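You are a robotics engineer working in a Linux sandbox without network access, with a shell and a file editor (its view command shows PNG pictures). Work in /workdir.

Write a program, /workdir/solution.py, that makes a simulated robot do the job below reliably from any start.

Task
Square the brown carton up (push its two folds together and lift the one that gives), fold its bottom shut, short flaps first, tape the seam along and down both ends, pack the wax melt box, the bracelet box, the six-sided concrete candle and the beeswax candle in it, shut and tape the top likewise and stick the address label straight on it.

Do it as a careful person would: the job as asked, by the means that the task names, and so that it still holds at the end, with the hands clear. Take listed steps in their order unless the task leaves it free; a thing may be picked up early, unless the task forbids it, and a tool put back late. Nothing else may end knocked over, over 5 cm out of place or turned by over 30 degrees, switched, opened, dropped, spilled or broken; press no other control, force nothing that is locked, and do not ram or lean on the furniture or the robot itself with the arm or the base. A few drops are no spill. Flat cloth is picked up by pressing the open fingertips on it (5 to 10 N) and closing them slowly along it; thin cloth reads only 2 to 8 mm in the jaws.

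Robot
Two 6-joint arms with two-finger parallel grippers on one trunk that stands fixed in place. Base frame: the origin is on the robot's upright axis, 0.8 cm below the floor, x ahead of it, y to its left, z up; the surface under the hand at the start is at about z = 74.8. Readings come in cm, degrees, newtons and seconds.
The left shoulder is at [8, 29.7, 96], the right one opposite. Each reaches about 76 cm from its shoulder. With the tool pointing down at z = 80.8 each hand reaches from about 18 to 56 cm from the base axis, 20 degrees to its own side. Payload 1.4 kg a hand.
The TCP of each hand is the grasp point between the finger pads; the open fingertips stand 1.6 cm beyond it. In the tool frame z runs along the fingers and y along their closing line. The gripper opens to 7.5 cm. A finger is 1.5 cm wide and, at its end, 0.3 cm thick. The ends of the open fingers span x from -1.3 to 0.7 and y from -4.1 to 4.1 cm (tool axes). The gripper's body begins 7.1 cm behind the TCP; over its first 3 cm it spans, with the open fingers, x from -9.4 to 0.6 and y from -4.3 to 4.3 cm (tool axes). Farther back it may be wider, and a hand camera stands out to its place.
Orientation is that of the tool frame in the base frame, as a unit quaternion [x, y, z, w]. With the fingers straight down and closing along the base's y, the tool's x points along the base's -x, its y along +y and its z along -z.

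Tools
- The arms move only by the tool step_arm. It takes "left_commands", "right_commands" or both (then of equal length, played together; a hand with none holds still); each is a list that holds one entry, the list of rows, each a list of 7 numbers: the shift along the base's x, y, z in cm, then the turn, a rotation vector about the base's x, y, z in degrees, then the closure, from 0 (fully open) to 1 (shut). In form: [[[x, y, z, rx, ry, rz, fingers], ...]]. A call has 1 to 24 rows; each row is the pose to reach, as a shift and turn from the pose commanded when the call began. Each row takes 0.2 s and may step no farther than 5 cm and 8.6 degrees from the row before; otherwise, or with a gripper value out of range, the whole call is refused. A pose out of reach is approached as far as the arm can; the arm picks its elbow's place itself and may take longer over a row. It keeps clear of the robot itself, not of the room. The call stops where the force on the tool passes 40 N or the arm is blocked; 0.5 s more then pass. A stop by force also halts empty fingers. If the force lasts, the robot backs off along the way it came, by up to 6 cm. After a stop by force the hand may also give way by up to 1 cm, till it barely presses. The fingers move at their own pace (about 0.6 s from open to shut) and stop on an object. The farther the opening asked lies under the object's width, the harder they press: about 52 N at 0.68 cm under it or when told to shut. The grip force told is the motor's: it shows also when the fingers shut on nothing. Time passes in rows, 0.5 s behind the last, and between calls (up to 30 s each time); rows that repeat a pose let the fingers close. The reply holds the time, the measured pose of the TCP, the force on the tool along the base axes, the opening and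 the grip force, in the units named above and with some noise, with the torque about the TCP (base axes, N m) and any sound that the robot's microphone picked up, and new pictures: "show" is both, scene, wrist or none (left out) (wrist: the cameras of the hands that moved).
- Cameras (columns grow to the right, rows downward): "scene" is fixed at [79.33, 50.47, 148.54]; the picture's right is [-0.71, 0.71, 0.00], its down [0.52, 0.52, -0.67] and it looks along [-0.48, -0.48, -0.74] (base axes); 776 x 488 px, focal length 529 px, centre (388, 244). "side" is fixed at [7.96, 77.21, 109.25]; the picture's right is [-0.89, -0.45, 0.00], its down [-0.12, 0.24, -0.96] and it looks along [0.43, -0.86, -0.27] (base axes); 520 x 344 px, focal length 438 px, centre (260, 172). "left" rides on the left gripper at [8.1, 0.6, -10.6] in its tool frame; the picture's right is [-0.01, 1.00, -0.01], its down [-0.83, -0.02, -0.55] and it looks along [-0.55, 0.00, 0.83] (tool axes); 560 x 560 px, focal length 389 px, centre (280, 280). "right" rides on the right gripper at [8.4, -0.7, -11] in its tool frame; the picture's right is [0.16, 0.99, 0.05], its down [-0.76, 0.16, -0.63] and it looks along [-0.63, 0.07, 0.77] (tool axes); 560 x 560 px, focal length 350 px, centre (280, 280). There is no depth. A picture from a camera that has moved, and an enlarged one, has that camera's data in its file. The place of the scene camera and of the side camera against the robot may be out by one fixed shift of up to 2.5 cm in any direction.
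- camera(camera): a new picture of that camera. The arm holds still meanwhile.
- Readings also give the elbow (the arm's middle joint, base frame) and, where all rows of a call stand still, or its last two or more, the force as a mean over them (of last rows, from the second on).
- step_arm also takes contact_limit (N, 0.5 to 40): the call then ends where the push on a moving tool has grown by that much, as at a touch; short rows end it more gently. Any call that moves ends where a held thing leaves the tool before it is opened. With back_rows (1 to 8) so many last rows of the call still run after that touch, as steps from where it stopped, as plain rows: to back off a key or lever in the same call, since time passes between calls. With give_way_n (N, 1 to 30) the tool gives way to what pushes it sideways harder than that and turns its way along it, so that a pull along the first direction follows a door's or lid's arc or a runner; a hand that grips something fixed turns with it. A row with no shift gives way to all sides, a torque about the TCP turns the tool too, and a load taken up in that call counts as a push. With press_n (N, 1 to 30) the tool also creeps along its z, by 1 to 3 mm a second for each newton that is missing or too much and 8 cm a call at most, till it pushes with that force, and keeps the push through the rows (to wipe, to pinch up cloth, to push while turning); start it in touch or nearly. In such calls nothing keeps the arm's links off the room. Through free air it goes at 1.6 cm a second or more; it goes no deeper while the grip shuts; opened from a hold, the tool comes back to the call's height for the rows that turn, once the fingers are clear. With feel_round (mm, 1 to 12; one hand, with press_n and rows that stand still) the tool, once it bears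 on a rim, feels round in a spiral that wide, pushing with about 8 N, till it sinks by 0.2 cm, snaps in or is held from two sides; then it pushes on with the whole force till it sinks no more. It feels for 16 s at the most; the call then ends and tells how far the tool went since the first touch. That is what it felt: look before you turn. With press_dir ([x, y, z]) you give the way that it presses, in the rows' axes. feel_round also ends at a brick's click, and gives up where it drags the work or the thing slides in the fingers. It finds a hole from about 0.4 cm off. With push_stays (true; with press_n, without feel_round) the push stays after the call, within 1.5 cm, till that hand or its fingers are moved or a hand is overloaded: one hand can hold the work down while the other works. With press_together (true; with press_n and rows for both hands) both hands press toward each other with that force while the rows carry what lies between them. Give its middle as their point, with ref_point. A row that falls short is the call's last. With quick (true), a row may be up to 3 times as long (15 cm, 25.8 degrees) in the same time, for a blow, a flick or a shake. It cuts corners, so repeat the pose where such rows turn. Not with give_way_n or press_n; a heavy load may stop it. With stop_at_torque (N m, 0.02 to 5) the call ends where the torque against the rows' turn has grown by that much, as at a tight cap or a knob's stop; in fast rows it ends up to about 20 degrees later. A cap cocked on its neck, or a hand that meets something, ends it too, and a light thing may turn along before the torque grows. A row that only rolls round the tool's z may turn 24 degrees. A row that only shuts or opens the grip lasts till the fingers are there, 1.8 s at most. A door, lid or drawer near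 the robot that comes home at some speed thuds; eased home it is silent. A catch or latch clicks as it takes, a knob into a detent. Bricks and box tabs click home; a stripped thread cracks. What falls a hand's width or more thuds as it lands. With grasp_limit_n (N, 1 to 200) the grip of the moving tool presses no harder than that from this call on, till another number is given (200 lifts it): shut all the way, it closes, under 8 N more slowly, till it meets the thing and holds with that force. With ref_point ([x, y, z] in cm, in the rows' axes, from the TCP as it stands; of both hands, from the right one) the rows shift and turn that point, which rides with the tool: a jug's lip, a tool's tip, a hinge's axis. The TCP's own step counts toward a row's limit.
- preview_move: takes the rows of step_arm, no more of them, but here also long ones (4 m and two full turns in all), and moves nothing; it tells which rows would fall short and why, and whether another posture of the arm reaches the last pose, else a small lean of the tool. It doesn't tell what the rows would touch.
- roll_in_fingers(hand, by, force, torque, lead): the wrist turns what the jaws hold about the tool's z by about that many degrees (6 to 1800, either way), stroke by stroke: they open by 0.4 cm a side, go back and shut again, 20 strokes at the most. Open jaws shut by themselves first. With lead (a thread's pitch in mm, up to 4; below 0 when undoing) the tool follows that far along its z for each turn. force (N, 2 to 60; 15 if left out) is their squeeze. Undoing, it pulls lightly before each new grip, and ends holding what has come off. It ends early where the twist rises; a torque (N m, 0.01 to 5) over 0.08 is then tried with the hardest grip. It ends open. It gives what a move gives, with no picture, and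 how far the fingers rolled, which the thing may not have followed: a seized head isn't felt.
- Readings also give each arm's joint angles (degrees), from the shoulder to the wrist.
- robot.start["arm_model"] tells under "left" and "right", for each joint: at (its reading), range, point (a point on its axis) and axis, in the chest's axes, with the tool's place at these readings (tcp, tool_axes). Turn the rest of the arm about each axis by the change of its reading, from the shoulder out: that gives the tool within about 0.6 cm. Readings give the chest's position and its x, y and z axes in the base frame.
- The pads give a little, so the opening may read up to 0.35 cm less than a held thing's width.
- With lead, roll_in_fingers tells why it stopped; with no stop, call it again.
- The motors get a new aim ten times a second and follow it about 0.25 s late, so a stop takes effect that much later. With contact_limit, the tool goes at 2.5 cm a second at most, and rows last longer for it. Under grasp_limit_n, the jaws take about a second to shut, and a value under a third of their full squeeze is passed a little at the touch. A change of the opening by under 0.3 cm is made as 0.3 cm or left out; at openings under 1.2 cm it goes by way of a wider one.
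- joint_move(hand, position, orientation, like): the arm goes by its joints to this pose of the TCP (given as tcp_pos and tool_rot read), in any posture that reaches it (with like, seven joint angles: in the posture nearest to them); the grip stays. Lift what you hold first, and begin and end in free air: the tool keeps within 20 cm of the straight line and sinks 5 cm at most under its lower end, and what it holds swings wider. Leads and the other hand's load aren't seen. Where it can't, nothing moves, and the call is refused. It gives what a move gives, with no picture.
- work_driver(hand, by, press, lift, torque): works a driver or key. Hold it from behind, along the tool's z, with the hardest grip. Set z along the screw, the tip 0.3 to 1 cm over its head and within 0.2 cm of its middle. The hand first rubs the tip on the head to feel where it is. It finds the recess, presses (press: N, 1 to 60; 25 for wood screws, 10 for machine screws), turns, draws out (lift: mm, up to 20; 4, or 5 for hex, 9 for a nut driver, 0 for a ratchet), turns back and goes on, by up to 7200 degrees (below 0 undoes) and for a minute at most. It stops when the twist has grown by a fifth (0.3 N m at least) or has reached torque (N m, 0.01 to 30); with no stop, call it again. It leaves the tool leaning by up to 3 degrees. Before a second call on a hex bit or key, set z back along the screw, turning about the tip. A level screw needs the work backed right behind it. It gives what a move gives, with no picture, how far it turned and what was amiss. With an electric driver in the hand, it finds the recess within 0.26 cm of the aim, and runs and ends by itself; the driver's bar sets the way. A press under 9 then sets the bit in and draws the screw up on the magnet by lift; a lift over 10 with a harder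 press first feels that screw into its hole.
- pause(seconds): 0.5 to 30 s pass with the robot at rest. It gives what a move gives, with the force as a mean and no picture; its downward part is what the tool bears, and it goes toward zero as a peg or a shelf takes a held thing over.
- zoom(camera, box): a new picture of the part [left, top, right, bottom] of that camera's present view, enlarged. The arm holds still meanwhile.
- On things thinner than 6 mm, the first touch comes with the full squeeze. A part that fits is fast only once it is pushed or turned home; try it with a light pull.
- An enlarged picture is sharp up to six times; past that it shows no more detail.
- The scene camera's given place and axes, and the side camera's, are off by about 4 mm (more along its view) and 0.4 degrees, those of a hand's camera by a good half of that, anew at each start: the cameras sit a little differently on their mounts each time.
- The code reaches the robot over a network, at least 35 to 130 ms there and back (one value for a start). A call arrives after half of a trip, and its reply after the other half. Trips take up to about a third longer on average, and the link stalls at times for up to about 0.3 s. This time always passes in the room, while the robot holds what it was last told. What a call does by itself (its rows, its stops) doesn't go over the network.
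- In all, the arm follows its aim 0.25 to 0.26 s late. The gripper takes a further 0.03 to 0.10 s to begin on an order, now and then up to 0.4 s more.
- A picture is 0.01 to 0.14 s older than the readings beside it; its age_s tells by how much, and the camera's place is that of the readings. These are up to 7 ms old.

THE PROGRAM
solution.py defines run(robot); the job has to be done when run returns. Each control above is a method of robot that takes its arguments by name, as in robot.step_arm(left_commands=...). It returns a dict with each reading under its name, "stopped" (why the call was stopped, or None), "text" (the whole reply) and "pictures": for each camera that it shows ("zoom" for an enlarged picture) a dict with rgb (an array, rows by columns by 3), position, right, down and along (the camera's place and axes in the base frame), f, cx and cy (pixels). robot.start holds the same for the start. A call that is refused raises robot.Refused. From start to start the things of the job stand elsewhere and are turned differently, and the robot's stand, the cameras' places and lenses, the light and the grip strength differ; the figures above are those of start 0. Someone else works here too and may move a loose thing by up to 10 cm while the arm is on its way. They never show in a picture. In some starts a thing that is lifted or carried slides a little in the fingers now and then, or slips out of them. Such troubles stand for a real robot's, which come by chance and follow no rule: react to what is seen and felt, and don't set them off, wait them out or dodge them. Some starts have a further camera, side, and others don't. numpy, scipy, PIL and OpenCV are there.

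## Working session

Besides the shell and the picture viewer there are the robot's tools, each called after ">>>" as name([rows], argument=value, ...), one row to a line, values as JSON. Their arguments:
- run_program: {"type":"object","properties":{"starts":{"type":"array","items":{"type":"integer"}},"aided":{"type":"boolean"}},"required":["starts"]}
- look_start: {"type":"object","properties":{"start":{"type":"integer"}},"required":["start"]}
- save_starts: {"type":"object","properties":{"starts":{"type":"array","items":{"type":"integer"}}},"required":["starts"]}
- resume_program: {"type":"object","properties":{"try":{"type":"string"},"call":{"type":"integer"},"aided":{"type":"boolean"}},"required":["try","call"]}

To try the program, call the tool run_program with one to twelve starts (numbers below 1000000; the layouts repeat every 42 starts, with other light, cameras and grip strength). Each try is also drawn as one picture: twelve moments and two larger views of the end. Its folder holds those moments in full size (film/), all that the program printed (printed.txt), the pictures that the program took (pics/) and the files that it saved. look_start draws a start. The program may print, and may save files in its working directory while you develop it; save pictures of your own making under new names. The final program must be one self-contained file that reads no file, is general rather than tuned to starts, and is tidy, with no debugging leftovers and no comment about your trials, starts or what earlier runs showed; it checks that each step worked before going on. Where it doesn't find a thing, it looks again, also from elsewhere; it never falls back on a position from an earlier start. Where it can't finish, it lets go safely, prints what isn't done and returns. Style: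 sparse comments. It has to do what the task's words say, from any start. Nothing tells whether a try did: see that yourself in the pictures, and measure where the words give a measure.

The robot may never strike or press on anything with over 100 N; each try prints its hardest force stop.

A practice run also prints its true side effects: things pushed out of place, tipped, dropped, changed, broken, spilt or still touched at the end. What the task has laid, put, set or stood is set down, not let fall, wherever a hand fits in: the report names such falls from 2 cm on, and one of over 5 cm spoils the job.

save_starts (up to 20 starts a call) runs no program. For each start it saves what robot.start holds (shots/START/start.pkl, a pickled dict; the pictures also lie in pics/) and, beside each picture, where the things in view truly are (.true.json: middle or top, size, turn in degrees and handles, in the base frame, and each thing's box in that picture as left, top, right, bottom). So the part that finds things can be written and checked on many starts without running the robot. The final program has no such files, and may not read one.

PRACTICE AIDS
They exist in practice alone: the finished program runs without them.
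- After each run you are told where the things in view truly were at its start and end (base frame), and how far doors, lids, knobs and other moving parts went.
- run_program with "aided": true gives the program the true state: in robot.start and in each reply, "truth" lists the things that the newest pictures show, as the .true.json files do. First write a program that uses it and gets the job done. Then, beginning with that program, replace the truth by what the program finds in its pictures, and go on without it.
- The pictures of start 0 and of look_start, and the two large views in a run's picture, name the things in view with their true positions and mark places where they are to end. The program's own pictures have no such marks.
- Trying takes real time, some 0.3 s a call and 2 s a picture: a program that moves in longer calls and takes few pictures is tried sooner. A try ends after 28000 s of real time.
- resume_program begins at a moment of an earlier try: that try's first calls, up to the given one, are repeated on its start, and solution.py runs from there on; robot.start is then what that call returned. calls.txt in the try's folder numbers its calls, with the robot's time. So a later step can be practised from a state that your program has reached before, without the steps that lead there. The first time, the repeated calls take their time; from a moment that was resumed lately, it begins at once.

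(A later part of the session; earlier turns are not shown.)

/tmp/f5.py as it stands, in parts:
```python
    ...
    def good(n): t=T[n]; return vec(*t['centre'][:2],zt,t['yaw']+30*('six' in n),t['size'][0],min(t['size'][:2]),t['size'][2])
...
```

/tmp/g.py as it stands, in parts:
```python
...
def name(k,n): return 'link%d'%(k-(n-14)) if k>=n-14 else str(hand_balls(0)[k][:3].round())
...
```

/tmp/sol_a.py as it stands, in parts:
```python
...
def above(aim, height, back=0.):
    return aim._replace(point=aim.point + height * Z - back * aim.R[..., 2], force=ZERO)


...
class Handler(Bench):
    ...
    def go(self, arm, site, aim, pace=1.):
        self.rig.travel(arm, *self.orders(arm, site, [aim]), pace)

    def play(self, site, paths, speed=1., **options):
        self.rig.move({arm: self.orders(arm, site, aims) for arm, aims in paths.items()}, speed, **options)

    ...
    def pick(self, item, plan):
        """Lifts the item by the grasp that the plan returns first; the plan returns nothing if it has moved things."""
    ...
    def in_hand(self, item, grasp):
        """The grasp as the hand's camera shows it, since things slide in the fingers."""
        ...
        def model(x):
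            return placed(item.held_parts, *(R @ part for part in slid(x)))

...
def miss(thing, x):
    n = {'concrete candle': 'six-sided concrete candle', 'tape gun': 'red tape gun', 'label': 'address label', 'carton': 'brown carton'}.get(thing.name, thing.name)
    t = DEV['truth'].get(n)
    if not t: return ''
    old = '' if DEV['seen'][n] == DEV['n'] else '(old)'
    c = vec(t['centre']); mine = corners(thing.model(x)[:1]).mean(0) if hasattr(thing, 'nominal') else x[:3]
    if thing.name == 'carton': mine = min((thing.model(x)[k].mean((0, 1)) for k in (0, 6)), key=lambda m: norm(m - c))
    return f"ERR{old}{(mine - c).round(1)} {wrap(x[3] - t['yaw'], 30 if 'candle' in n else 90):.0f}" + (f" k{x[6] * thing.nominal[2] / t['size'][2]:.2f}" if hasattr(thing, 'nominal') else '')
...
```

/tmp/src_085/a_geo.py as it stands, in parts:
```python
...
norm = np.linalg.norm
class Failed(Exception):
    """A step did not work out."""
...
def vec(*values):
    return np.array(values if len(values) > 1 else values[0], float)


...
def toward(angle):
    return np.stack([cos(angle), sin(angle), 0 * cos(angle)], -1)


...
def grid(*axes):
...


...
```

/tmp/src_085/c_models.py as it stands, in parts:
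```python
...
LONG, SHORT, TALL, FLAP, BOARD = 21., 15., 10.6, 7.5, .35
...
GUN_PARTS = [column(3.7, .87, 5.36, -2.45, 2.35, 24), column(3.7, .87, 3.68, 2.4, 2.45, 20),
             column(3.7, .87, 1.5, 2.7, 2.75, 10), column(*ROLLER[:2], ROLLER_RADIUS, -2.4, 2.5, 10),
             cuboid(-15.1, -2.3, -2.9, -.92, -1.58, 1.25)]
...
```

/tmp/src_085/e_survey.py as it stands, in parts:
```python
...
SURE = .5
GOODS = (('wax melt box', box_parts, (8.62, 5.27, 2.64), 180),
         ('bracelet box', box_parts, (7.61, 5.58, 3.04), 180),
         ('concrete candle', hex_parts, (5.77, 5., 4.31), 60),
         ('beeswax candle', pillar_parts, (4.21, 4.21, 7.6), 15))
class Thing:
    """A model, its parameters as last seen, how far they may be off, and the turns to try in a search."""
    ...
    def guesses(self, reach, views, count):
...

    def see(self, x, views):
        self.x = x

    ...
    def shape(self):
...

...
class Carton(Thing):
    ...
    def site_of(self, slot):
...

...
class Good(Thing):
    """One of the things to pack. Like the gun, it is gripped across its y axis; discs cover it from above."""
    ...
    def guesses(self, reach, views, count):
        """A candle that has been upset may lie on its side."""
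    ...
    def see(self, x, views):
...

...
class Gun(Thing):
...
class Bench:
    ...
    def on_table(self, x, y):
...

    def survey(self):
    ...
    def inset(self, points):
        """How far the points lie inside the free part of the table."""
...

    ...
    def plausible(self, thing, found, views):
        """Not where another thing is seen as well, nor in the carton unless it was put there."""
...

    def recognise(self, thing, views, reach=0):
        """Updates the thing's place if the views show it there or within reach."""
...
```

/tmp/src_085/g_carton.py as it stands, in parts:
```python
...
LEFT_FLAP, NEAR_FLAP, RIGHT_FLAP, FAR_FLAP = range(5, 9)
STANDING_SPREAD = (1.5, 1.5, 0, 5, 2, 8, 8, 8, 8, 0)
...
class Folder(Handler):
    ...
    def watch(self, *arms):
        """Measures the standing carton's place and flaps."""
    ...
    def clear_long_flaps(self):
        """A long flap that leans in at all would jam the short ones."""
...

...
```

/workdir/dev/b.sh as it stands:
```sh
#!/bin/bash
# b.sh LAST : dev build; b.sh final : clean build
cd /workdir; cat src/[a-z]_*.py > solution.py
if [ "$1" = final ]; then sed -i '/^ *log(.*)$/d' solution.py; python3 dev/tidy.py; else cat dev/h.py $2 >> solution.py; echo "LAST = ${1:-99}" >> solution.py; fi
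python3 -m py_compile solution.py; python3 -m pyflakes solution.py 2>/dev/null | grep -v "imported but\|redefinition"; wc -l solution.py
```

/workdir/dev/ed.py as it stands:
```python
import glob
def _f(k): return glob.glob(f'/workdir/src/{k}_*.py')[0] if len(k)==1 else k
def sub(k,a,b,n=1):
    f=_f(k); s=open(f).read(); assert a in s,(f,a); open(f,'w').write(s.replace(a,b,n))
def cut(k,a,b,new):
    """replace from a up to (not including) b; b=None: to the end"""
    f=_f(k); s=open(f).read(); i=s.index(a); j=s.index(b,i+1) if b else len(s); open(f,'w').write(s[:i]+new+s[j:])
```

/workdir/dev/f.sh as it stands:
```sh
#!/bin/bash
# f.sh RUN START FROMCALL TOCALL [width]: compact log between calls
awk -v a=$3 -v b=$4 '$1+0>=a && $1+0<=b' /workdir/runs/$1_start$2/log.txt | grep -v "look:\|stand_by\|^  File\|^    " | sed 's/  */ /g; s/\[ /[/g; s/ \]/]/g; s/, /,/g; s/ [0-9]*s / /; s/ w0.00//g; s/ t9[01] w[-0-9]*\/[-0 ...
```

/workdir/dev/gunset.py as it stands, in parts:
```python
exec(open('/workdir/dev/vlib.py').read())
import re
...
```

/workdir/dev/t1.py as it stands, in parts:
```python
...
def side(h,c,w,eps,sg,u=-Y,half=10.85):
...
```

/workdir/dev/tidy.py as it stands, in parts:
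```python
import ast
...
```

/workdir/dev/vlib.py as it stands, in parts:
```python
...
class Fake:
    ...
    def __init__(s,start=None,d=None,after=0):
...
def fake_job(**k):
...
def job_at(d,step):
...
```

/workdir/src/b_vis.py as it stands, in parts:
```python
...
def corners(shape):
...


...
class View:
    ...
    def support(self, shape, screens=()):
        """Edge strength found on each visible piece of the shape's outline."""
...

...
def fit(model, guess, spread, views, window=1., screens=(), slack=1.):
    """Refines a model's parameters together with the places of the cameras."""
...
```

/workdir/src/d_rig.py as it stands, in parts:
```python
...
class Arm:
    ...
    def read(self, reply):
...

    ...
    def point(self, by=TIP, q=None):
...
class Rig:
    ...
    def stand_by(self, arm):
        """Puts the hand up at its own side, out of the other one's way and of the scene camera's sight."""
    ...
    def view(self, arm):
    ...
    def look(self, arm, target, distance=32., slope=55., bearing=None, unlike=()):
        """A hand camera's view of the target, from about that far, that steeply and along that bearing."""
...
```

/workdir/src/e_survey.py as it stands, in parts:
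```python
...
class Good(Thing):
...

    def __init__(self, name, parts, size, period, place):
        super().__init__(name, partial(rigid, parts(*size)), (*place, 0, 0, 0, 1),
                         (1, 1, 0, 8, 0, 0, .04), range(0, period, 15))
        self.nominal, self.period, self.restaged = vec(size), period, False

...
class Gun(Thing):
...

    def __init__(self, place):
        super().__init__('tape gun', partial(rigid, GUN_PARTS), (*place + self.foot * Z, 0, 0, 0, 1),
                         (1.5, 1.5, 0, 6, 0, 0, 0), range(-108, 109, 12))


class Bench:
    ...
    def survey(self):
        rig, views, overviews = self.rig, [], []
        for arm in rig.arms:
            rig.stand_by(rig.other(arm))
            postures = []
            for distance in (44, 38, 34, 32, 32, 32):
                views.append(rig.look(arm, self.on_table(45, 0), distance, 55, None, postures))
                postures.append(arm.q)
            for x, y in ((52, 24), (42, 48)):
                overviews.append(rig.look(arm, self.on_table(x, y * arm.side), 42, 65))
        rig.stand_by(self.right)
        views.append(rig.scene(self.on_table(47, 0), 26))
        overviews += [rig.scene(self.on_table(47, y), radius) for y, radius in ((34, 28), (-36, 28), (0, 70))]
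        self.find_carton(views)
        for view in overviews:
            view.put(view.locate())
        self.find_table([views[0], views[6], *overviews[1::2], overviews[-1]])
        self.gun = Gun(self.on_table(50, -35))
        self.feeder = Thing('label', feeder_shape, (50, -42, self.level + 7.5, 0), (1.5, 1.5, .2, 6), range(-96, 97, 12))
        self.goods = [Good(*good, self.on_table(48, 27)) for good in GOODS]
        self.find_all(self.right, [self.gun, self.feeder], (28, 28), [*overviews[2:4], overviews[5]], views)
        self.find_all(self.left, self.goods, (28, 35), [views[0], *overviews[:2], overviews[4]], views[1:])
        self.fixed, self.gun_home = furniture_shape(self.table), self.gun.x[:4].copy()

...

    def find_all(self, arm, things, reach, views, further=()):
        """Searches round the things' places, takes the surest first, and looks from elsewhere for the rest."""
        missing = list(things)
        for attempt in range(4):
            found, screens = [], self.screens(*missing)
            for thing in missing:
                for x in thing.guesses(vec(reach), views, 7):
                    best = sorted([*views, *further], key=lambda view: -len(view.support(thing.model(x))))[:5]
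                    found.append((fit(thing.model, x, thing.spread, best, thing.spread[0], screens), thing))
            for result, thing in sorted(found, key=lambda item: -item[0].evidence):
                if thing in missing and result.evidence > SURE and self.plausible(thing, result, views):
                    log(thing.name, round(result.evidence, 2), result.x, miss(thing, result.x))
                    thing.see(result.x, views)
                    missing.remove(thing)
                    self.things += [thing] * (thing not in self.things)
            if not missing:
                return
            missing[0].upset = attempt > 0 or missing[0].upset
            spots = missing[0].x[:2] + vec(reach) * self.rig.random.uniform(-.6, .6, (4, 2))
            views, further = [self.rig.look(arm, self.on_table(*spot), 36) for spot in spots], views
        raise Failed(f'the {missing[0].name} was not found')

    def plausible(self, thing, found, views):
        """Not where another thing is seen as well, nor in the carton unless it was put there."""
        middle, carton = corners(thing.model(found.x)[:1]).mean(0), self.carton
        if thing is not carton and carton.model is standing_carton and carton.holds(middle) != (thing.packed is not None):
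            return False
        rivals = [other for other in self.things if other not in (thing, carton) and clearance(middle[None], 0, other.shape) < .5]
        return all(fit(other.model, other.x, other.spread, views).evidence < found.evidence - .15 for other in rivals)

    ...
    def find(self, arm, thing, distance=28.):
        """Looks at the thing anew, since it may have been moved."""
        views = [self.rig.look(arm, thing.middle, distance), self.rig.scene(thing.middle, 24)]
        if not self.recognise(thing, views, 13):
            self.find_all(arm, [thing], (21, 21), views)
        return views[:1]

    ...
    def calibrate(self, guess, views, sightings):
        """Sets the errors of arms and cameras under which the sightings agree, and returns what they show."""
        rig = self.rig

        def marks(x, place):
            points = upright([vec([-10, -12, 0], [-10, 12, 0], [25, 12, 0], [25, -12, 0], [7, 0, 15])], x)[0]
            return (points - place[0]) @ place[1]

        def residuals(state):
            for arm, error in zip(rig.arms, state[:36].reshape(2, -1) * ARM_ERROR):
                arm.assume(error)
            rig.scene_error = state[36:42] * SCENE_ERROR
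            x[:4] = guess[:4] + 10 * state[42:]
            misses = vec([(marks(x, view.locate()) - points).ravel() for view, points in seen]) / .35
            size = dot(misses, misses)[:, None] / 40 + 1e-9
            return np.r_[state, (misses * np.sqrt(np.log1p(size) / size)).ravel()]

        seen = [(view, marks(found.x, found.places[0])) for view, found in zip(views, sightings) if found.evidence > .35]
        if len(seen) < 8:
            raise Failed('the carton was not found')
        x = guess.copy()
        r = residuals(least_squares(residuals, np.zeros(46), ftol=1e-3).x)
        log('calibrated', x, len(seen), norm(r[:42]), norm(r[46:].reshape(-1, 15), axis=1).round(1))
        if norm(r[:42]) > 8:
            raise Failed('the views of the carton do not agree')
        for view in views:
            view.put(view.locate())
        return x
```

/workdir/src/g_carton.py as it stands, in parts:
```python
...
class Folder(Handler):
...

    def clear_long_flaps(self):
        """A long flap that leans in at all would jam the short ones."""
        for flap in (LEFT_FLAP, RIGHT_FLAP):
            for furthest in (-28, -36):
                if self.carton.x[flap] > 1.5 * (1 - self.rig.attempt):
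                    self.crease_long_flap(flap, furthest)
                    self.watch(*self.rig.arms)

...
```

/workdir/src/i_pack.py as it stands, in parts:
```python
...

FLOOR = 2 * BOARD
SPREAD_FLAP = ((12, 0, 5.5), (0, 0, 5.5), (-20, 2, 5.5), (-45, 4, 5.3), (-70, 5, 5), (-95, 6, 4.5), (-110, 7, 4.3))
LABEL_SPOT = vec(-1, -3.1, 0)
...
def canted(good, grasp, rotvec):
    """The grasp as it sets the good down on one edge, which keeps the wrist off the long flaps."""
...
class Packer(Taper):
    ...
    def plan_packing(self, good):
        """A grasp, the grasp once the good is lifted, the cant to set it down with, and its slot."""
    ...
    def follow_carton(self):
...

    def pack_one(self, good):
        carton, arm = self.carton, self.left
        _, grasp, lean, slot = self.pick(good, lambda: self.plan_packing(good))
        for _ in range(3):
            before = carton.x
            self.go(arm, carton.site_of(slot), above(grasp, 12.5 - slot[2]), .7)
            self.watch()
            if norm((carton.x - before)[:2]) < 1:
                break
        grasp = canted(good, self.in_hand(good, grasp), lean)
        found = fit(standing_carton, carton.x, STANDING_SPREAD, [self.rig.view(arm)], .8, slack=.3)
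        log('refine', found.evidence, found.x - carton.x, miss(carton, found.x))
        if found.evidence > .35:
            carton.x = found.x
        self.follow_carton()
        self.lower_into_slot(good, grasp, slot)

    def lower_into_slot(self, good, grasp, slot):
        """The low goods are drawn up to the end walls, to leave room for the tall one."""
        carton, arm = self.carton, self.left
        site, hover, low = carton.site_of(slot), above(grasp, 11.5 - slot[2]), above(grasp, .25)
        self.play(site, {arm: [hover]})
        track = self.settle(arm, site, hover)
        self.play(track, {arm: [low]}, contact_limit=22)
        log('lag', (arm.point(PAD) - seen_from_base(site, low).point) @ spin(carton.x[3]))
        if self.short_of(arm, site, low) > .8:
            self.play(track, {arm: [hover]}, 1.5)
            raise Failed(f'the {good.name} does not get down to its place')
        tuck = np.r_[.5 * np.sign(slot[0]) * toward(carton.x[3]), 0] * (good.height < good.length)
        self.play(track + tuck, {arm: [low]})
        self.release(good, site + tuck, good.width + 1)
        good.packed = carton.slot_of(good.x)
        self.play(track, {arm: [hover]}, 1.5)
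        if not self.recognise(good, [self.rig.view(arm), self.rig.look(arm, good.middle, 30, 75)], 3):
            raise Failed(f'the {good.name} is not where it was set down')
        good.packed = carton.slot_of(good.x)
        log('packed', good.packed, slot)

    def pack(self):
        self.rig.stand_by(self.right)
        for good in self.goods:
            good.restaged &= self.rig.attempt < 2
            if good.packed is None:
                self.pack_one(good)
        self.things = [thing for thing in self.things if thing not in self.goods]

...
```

```bash
cd /workdir && cat dev/vlib.py | cut -c1-220; sed -n 1,14p dev/t5.py | cut -c1-220; grep -n "^def search" -A32 src/b_vis.py
```

```text
import pickle,sys,glob,time,os,json
sys.path.insert(0,'/workdir')
from tools_m import montage
for f in sorted(glob.glob('/workdir/src/[a-z]_*.py'))+['/workdir/dev/h.py']: exec(compile(open(f).read(),f,'exec'))
Rig.move=_move
def log(*a): print(DEV['n'],*a)
def bright(rgb):
    g=np.log(0.5)/np.log(np.clip(rgb.mean()/255,.1,.5)); return (255*(rgb[...,::-1]/255.)**g).astype(np.uint8)
def draw(v,shapes,tag='',screens=()):
    im=bright(v.rgb); im[~v.free]=im[~v.free]*[1,.6,.6]
    for shape in shapes:
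        i,j,t=v.samples(shape,screens,5); V=corners(shape)
        for u in v.project(V[i]+t*(V[j]-V[i])): cv2.circle(im,tuple(int(a) for a in np.clip(u*8,-1e5,1e5)),7,(0,255,0),-1,cv2.LINE_AA,3)
    cv2.putText(im,tag,(5,25),0,.8,(0,255,255),2); return im
def crop(v,shape,size=380,pad=12,tag=''):
    u=v.project(corners(shape)); c=(u.min(0)+u.max(0))/2; r=(u.max(0)-u.min(0)).max()/2+pad; k=size/2/r
    im=cv2.warpAffine(bright(v.rgb),np.array([[k,0,size/2-k*c[0]],[0,k,size/2-k*c[1]]]),(size,size),flags=cv2.INTER_CUBIC)
    i,j,t=v.samples(shape,(),7/k); V=corners(shape)
    for u in (v.project(V[i]+t*(V[j]-V[i]))-c)*k+size/2: cv2.circle(im,tuple(int(a) for a in np.clip(u*8,-1e5,1e5)),8,(0,255,0),-1,cv2.LINE_AA,3)
    cv2.putText(im,tag,(3,16),0,.5,(0,255,255),1); return im
def true_flat(T):
    C=T['brown carton']; c=vec(C['centre']); return vec(c[0],c[1],c[2]-.18,C['yaw'],2.1)
def records(d):
    L=[]
    with open(d+'/rec.pkl','rb') as g:
        while 1:
            try: L.append(pickle.load(g))
            except EOFError: return L
import functools
@functools.cache
def pic_files(d):
    F=sorted((f for f in glob.glob(d+'/pics/*.png') if '/000_' not in f),key=lambda f:int(os.path.basename(f).split('_')[0]))
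    N=[x[0] for x in records(d) if x[1] in('camera','zoom')]; assert len(F)>=len(N),(len(F),len(N)); return dict(zip(N,F[len(F)-len(N):]))
class Fake:
    """Kinematic stand-in; with a run folder it replays that run's pictures and the readings before them."""
    Refused=KeyError
    def __init__(s,start=None,d=None,after=0):
        s.d=d; s.start=start or (pickle.load(open(d+'/start.pkl','rb')) if not after else None); s.L=[x for x in records(d) if x[0]>after] if d else None; s.rig=None; s.truth={}
    def state(s):
        r={'stopped':None,'heard':'rip'}
        if s.L is not None:
            for n,tool,k,x in s.L:
                if tool in('camera','zoom'): break
                r.update({a:b for a,b in x.items() if a.startswith(('left_','right_'))})
        return r
    def step_arm(s,**k):
        r=s.state()
        for a in s.rig.arms:
            if a.hand+'_commands' in k:
                rows=vec(k[a.hand+'_commands'][0]); assert np.isfinite(rows).all() and len(rows)<=24
                if s.L is None:
                    r.update({a.hand+'_tcp_pos':a.order.p+rows[-1,:3],a.hand+'_tool_rot':Rotation.from_matrix(turn(rows[-1,3:6])@a.order.R).as_quat(),a.hand+'_grip_width':max(.03,7.5*(1-rows[-1,6])),a.hand+'_contact_forc
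        DEV['t']+=.2*len(rows)+.6; return r
    def pause(s,**k): return s.state()
    joint_move=pause
    def picture(s,name):
        if s.L is None: return {'pictures':{name:s.start['pictures']['scene' if name=='zoom' else name]}}
        r=s.state()
        while s.L[0][1] not in('camera','zoom'): s.L.pop(0)
        n,tool,k,x=s.L.pop(0); DEV['n']=n
        for t in x.get('truth',[]): DEV['truth'][t['name']]=t; DEV['seen'][t['name']]=n
        return {**r,'pictures':{name:{**x['pictures'][name],'rgb':cv2.imread(pic_files(s.d)[n])[...,::-1].copy()}}}
    def camera(s,camera): return s.picture(camera)
    def zoom(s,**k): return s.picture('zoom')
def fake_job(**k):
    f=Fake(**k); j=Job(f); f.rig=j.rig; return j
def job_at(d,step):
    file=glob.glob(f'{d}/ck_{step}_*')[0]; f=Fake(d=d,after=int(os.path.basename(file).split('_')[2])); j=load_job(file,f); f.rig=j.rig; return j
def views_at(d,step,calls):
    """The job as of a checkpoint, and the views of the given picture calls."""
    j=job_at(d,step); V=[]; R=records(d)
    for c in calls:
        for n,tool,k,x in R:
            if n<c:
                for a in j.rig.arms:
                    if a.hand+'_tcp_pos' in x: a.read(x)
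        j.rig.robot.L=[x for x in R if x[0]>=c]; n,tool,k,x=j.rig.robot.L[0]
        V.append(j.rig.scene(vec(45,0,80),20) if tool=='zoom' else j.rig.view(getattr(j,k['camera'])))
    return j,V
__name__='x'
exec(open('/workdir/dev/lay.py').read())
def kin(s):
    f=Fake(start=pickle.load(open(f'/workdir/runs/057_start{s}/start.pkl','rb'))); j=load_job(f'/tmp/job_{s}.pkl',f); j.rig.robot=f; j.rig.attempt=0; f.rig=j.rig
    return j
Bench.recognise=lambda *a,**k:True
Rig.view=lambda *a:None
_take=Handler.take
Handler.take=lambda s,arm,th,w,*a:_take(s,arm,th,(-1,9),*a)
_coax=Handler.coax
def coax(s,g,up): _coax(s,g,up); g.x[:3]-=4*unit((g.x[:3]-shoulder(1))*[1,1,0]); return True
Handler.coax=coax
def wt(s): s.carton.x[4]=90
Folder.watch_tube=wt; Folder.watch_angle=lambda *a:None; Rig.scene=lambda *a:None
213:def search(model, guess, reach, yaws, views, step=1., count=4):
214-    """The best few placements (x, y and yaw) of a model within reach of the guess."""
215-    tiles = np.ceil(np.broadcast_to(reach, 2) / 7).astype(int)
216-    half = reach / tiles
217-    shifts = vec([(x, y, 0) for x in np.arange(-half[0], half[0], step) for y in np.arange(-half[1], half[1], step)])
218-    found = []
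219-    for tile in np.ndindex(*tiles):
220-        for yaw in yaws:
221-            x = vec(guess)
222-            x[:2] += (2 * vec(tile) + 1 - tiles) * half + step / 2
223-            x[3] += yaw
224-            shape = model(x)
225-            scores = sum(view.rough_support(shape, shifts, step) for view in views)
226-            x[:3] += shifts[scores.argmax()]
227-            found.append((scores.max(), x))
228-    for view in views:
229-        view.blurred.clear()
230-    best = []
231-    for _, x in sorted(found, key=lambda item: -item[0]):
232-        if len(best) < count and all(norm(x[:2] - other[:2]) > 2 * step or abs(x[3] - other[3]) > 25 for other in best):
233-            best.append(x)
234-    return best
235-
236-
237-def fit(model, guess, spread, views, window=1., screens=(), slack=1.):
238-    """Refines a model's parameters together with the places of the cameras."""
239-    free = np.diag(vec(spread))[np.flatnonzero(spread)]
240-    n = len(free)
241-    state = np.zeros(n + 6 * len(views))
242-    for width in np.geomspace(window, .1, 5):
243-        x = guess + state[:n] @ free
244-        shape = model(x)
245-        V = corners(shape)
```

```bash
cd /workdir && python3 - <<'EOF'
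exec(open('/workdir/dev/ed.py').read())
sub('e', "self.find_all(self.right, [self.gun, self.feeder], (28, 28), [*overviews[2:4], overviews[5]], views)", "self.find_all(self.right, [self.gun, self.feeder], [*overviews[2:4], overviews[5]], views)")
sub('e', "self.find_all(self.left, self.goods, (28, 35), [views[0]", "self.find_all(self.left, self.goods, [views[0]")
sub('e', """        self.gun = Gun(self.on_table(50, -35))
        self.feeder = Thing('label', feeder_shape, (50, -42, self.level + 7.5, 0), (1.5, 1.5, .2, 6), range(-96, 97, 12))
        self.goods = [Good(*good, self.on_table(48, 27)) for good in GOODS]
""", """        self.gun, self.goods = Gun(self.level), [Good(*good, self.level) for good in GOODS]
        self.feeder = Thing('label', feeder_shape, (0, 0, self.level + 7.5, 0), (1.5, 1.5, .2, 6), range(-96, 97, 12))
""")
sub('e', """    def __init__(self, name, parts, size, period, place):
        super().__init__(name, partial(rigid, parts(*size)), (*place, 0, 0, 0, 1),""", """    def __init__(self, name, parts, size, period, level):
        super().__init__(name, partial(rigid, parts(*size)), (0, 0, level, 0, 0, 0, 1),""")
sub('e', """    def __init__(self, place):
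        super().__init__('tape gun', partial(rigid, GUN_PARTS), (*place + self.foot * Z, 0, 0, 0, 1),""", """    def __init__(self, level):
        super().__init__('tape gun', partial(rigid, GUN_PARTS), (0, 0, level + self.foot, 0, 0, 0, 1),""")
cut('e', "    def find_all(", "    def plausible(", '''    def table_half(self, arm):
        """The middle and the half sizes of the free part on the arm's side."""
        middle = self.on_table(0, 29 * arm.side)
        middle[0] = 22 - (middle - self.table[:3]) @ toward(self.table[3])
        return middle[:2], vec(28, 38)

    def find_all(self, arm, things, views, further=(), areas=()):
        """Searches the areas and then the arm's half of the table, each time looking from elsewhere."""
        missing = list(things)
        for attempt, (middle, reach) in enumerate([*areas, *[self.table_half(arm)] * 4]):
            if attempt:
                spots = middle + reach * self.rig.random.normal(np.stack(grid((-.45, .45), (-.45, .45)), -1), .1)
                views, further = [self.rig.look(arm, self.on_table(*spot), 36) for spot in spots], views
            found, screens = [], self.screens(*missing)
            for thing in missing:
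                thing.x, thing.upset = np.r_[middle, thing.x[2:]], thing.upset or attempt > 1
                for x in thing.guesses(reach, views, 7):
                    best = sorted([*views, *further], key=lambda view: -len(view.support(thing.model(x))))[:5]
                    found.append((fit(thing.model, x, thing.spread, best, thing.spread[0], screens), thing))
            for result, thing in sorted(found, key=lambda item: -item[0].evidence):
                if thing in missing and self.accept(arm, thing, result, views):
                    missing.remove(thing)
                    self.things += [thing] * (thing not in self.things)
            if not missing:
                return
        raise Failed(f'the {missing[0].name} was not found')

    def accept(self, arm, thing, found, views):
        """Takes the find for the thing; a doubtful one has to stand a second look."""
        if found.evidence < SURE or not self.plausible(thing, found, views):
            return False
        log(thing.name, round(found.evidence, 2), found.x, miss(thing, found.x))
        before = thing.x
        thing.see(found.x, views)
        if found.evidence > SURE + .08 or self.recognise(thing, [self.rig.look(arm, thing.middle)]):
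            return True
        thing.x = before
        return False

''')
sub('e', '''        """Not where another thing is seen as well, nor in the carton unless it was put there."""
        middle, carton = corners(thing.model(found.x)[:1]).mean(0), self.carton
''', '''        """On the table, not where another thing is seen as well, nor in the carton unless it was put there."""
        middle, carton = corners(thing.model(found.x)[:1]).mean(0), self.carton
        if self.inset(middle) < -5:
            return False
''')
sub('e', "self.find_all(arm, [thing], (21, 21), views)", "self.find_all(arm, [thing], views, areas=[(thing.x[:2], vec(21, 21))] * 3)")

sub('g', '''    def clear_long_flaps(self):
        """A long flap that leans in at all would jam the short ones."""
        for flap in (LEFT_FLAP, RIGHT_FLAP):
            for furthest in (-28, -36):
                if self.carton.x[flap] > 1.5 * (1 - self.rig.attempt):
''', '''    def clear_long_flaps(self, most=None):
        """Bends those outward that lean in by more than that; to jam the short ones they need hardly lean at all."""
        for flap in (LEFT_FLAP, RIGHT_FLAP):
            for furthest in (-28, -36):
                if self.carton.x[flap] > (most or 1.5 * (1 - self.rig.attempt)):
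''')
cut('i', "    def pack_one(", "    def lower_into_slot(", '''    def pack_one(self, good):
        carton, arm = self.carton, self.left
        _, grasp, lean, slot = self.pick(good, lambda: self.plan_packing(good))
        leaned, flaps = canted(good, grasp, lean), carton.x[5:]
        for _ in range(3):
            before = carton.x
            self.go(arm, carton.site_of(slot), above(leaned, OVER_FLAPS - slot[2]), .7)
            self.watch()
            carton.x[5:] = flaps
            if norm((carton.x - before)[:2]) < 1:
                break
        self.play(carton.site_of(slot), {arm: [above(leaned, 12.5 - slot[2])]}, 1.5)
        grasp = canted(good, self.in_hand(good, grasp), lean)
        found = fit(standing_carton, carton.x, STANDING_SPREAD, [self.rig.view(arm)], .8, slack=.3)
        log('refine', found.evidence, found.x - carton.x, miss(carton, found.x))
        if found.evidence > .35:
            carton.x = np.r_[found.x[:5], flaps]
        self.follow_carton()
        self.lower_into_slot(good, grasp, slot)

''')
sub('i', '''        self.play(track, {arm: [hover]}, 1.5)
        if not self.recognise(good, [self.rig.view(arm), self.rig.look(arm, good.middle, 30, 75)], 3):
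''', '''        self.play(track, {arm: [hover]}, 1.5)
        close_view = self.rig.view(arm)
        self.play(track, {arm: [above(grasp, OVER_FLAPS - slot[2] - grasp.point[2])]}, 2)
        if not self.recognise(good, [close_view, self.rig.look(arm, good.middle, 30, 75)], 3):
''')
sub('i', '''    def pack(self):
        self.rig.stand_by(self.right)
''', '''    def pack(self):
        self.clear_long_flaps(3)
        self.rig.stand_by(self.right)
''')
sub('i', "FLOOR = 2 * BOARD\n", "FLOOR, OVER_FLAPS = 2 * BOARD, TALL + FLAP + 2\n")
EOF
grep -n "clear_long_flaps\|find_all\|self.find(" src/*.py | cut -c1-140
cat > /tmp/s1.py <<'EOF'
exec(open('/workdir/dev/vlib.py').read())
import sys
L=[]
def log(*a):
    if a and a[0] not in('calibrated','rev','table'): L.append(' '.join(str(v) for v in (a[:2]+a[-1:] if a[0]!='see' else a[:3]))[:48])
for d in sys.argv[1:]:
    j=fake_job(d=d); L.clear(); t=time.time()
    try: j.survey()
    except Exception as e: L.append('EXC '+repr(e)[:80])
    print(d[-6:],'%.0fs'%(time.time()-t),' | '.join(re.sub(r'^(\w{3})[a-z ]*',r'\1 ',re.sub(r' +',' ',l)).replace('ERR','') for l in L))
EOF
ls -d runs/088_start{109,104,110,81,106,107} | xargs -P6 -n1 python3 /tmp/s1.py; dev/f.sh 088 105 366 392 150 | grep -v "look:\|stand_by\|settle" | sed 's/ C\[.*//' | head -20
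```

```text
src/e_survey.py:138:        self.find_all(self.right, [self.gun, self.feeder], [*overviews[2:4], overviews[5]], views)
src/e_survey.py:139:        self.find_all(self.left, self.goods, [views[0], *overviews[:2], overviews[4]], views[1:])
src/e_survey.py:161:    def find_all(self, arm, things, views, further=(), areas=()):
src/e_survey.py:219:            self.find_all(arm, [thing], views, areas=[(thing.x[:2], vec(21, 21))] * 3)
src/f_goods.py:101:            views = self.find(arm, item)
src/g_carton.py:153:            self.find(self.left, self.carton, 36)
src/g_carton.py:351:        self.clear_long_flaps()
src/g_carton.py:390:    def clear_long_flaps(self, most=None):
src/i_pack.py:158:        self.clear_long_flaps(3)
src/i_pack.py:168:        self.clear_long_flaps()
src/i_pack.py:216:            self.find(right, self.feeder)
art104 95s lab 0.71 [0. 0.1 0.1] -0 | tap 0.69 [-0.2 0. 0.1] -0 | bra 0.75 [-0.3 -0. 0.1] -0 k0.98 | wax 0.73 [-0.4 0.1 0.1] 0 k0.98 | bee 0.72 [-0.2 0. 0. ] -8 k0.98 | con 0.68 [-0.4 -0.1 0.1] -0 k1.0
art107 97s lab 0.69 [0.1 0. 0.1] -0 | tap 0.69 (old)[-0.1 0.2 0.1] 0 | wax 0.76 [-0.4 -0.1 0. ] 0 k0.96 | bee 0.76 [-0.1 -0. -0.1] -7 k0.95 | bra 0.68 [-0.3 0.1 0. ] 0 k1.00 | con 0.64 [-0.2 0.1 0.1] -0 k1.0
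art110 97s lab 0.75 [-0.1 0.1 0. ] 0 | tap 0.72 (old)[-0.2 0.1 -0. ] 0 | bee 0.69 [-0.1 -0. -0.2] -3 k0.97 | wax 0.67 [-0.5 -0.1 -0.1] 0 k1.00 | bra 0.67 [-0.1 -0. -0.1] 0 k0.98 | con 0.66 [-0.1 0. -0. ] -0 k1.0
art106 98s tap 0.73 [ 0. 0.1 -0. ] 0 | lab 0.69 [ 0.2 -0. -0.1] 0 | wax 0.75 [ 0.1 0.2 -0.1] -0 k1.01 | bee 0.71 [ 0.1 0.3 -0.2] -11 k0.9 | bra 0.71 [-0. 0.1 -0.1] -1 k1.00 | con 0.58 [ 0. 0.2 -0. ] -0 k1.0 | see 0.0 | con 0.57 [ 0. 0.2 -0. ] 2 k1.01 | EXC KeyError('left')
art109 99s tap 0.73 [-0.3 -0.1 0.1] 0 | lab 0.68 [-0.2 -0.1 0.1] -0 | bra 0.74 [-0.1 -0.1 0.1] 0 k0.97 | wax 0.73 [-0.2 -0.3 0.1] -0 k0.98 | con 0.68 [-0.2 0. 0.2] -1 k1.0 | bee 0.58 [-0.1 -0. 0.1] -7 k0.99
tart81 101s lab 0.72 [-0.3 0.2 0.5] 0 | tap 0.72 [-0.3 0.1 0.3] -0 | wax 0.76 [-0.2 0. 0.3] -1 k0.98 | con 0.69 [-0.2 -0.1 0.3] -1 k1.0 | bra 0.67 [-0.3 0.1 0.3] -1 k0.99 | EXC KeyError('left')
366 refine 0.417755991285403 [-0.19 -0.31 0. 1.33 -1.45 1.88 -4.32 0.19 0. 0.] ERR[-0.3 -0.2 0.6] 2
367 lower_into_slot:2186 L[38.5 4.7 88.] F[6 -5 -2] w4.68 m7
370 lower_into_slot:2188 L[39. 4.6 78.] F[0 -1 2] w4.68 m8
370 lag [0.07 0.03 0.25]
371 lower_into_slot:2194 L[38.8 4.2 77.8] F[-6 4 1] w4.68 m7
372 release:1194 L[39. 4. 77.9] F[2 -2 1] w5.69 m7
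373 lower_into_slot:2197 L[39.2 4.3 88.3] F[-1 0 -3] w5.69 m8
376 see concrete candle 0.4 [38.91 5.11 74.67 77.69 0. 0. 0.94] ERR[-0.6 0.4 0.4] -3 k1.01
376 !!TROUBLE the concrete candle is not where it was set down
381 watch 0.6 [40.2 12.1 74. 73.3 91.6 1.5 -60.8 -0.4 -59.9 90.] ERR[0.1 -0.1 0.6] -1
385 see beeswax candle 0.64 [56.11 25.59 73.97 -0.99 0. 0. 0.9] ERR[-0.2 -0.2 0.3] 10 k0.97
385 pack beeswax candle [-2.25 1. 0.7 165.] flaw 0.0 pick 0.0 [42. 34. 26. 18.] [1.49 1.4 1.86 2.91] 15.0 0.0 0.0 0.0 1.6
386 pick:1214 L[56.2 25.3 84.] F[-12 1 -1] w5.69 m25
387 see beeswax candle 0.45 [56. 25.66 73.97 -1.08 0. 0. 0.9] ERR[-0.3 -0.1 0.3] 10 k0.97
390 see beeswax candle 0.61 [56.16 25.73 73.97 -1.34 0. 0. 0.9] ERR[-0.1 -0.1 0.3] 10 k0.97
390 pack beeswax candle [-2.25 1. 0.7 150.] flaw 0.0 pick 0.0 [42. 34. 26. 18.] [1.49 1.4 1.86 2.91] 15.0 0.0 0.0 0.0 1.6
391 pick:1214 L[55.7 25.5 83.8] F[-12 0 0] w5.69 m16
392 see beeswax candle 0.6 [56.11 25.69 73.97 -1.57 0. 0. 0.9] ERR[-0.2 -0.1 0.3] 9 k0.97
```

```bash
cd /workdir && cat > /tmp/i1.py <<'EOF'
exec(open('/workdir/dev/vlib.py').read())
o=[]
for d in sorted(glob.glob('/workdir/runs/08[0-8]_start*')):
    try: j=job_at(d,1)
    except Exception: continue
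    o+=[(round(float(j.inset(corners(t.shape[:1]).mean(0))),1),d[-12:].replace('_start','#'),t.name[:3]) for t in j.things]
print(len(o)//7,sorted(o)[:10])
EOF
python3 /tmp/i1.py; dev/b.sh
```

```text
67 [(-5.7, '088#109', 'bee'), (1.1, '084#100', 'lab'), (1.3, '/081#58', 'lab'), (1.4, '/080#58', 'lab'), (1.4, '/083#72', 'lab'), (1.5, '/082#30', 'lab'), (1.5, '/082#87', 'lab'), (1.5, '/082#88', 'lab'), (1.5, '/083#88', 'lab'), (1.6, '/080#45', 'lab')]
2513 solution.py
```

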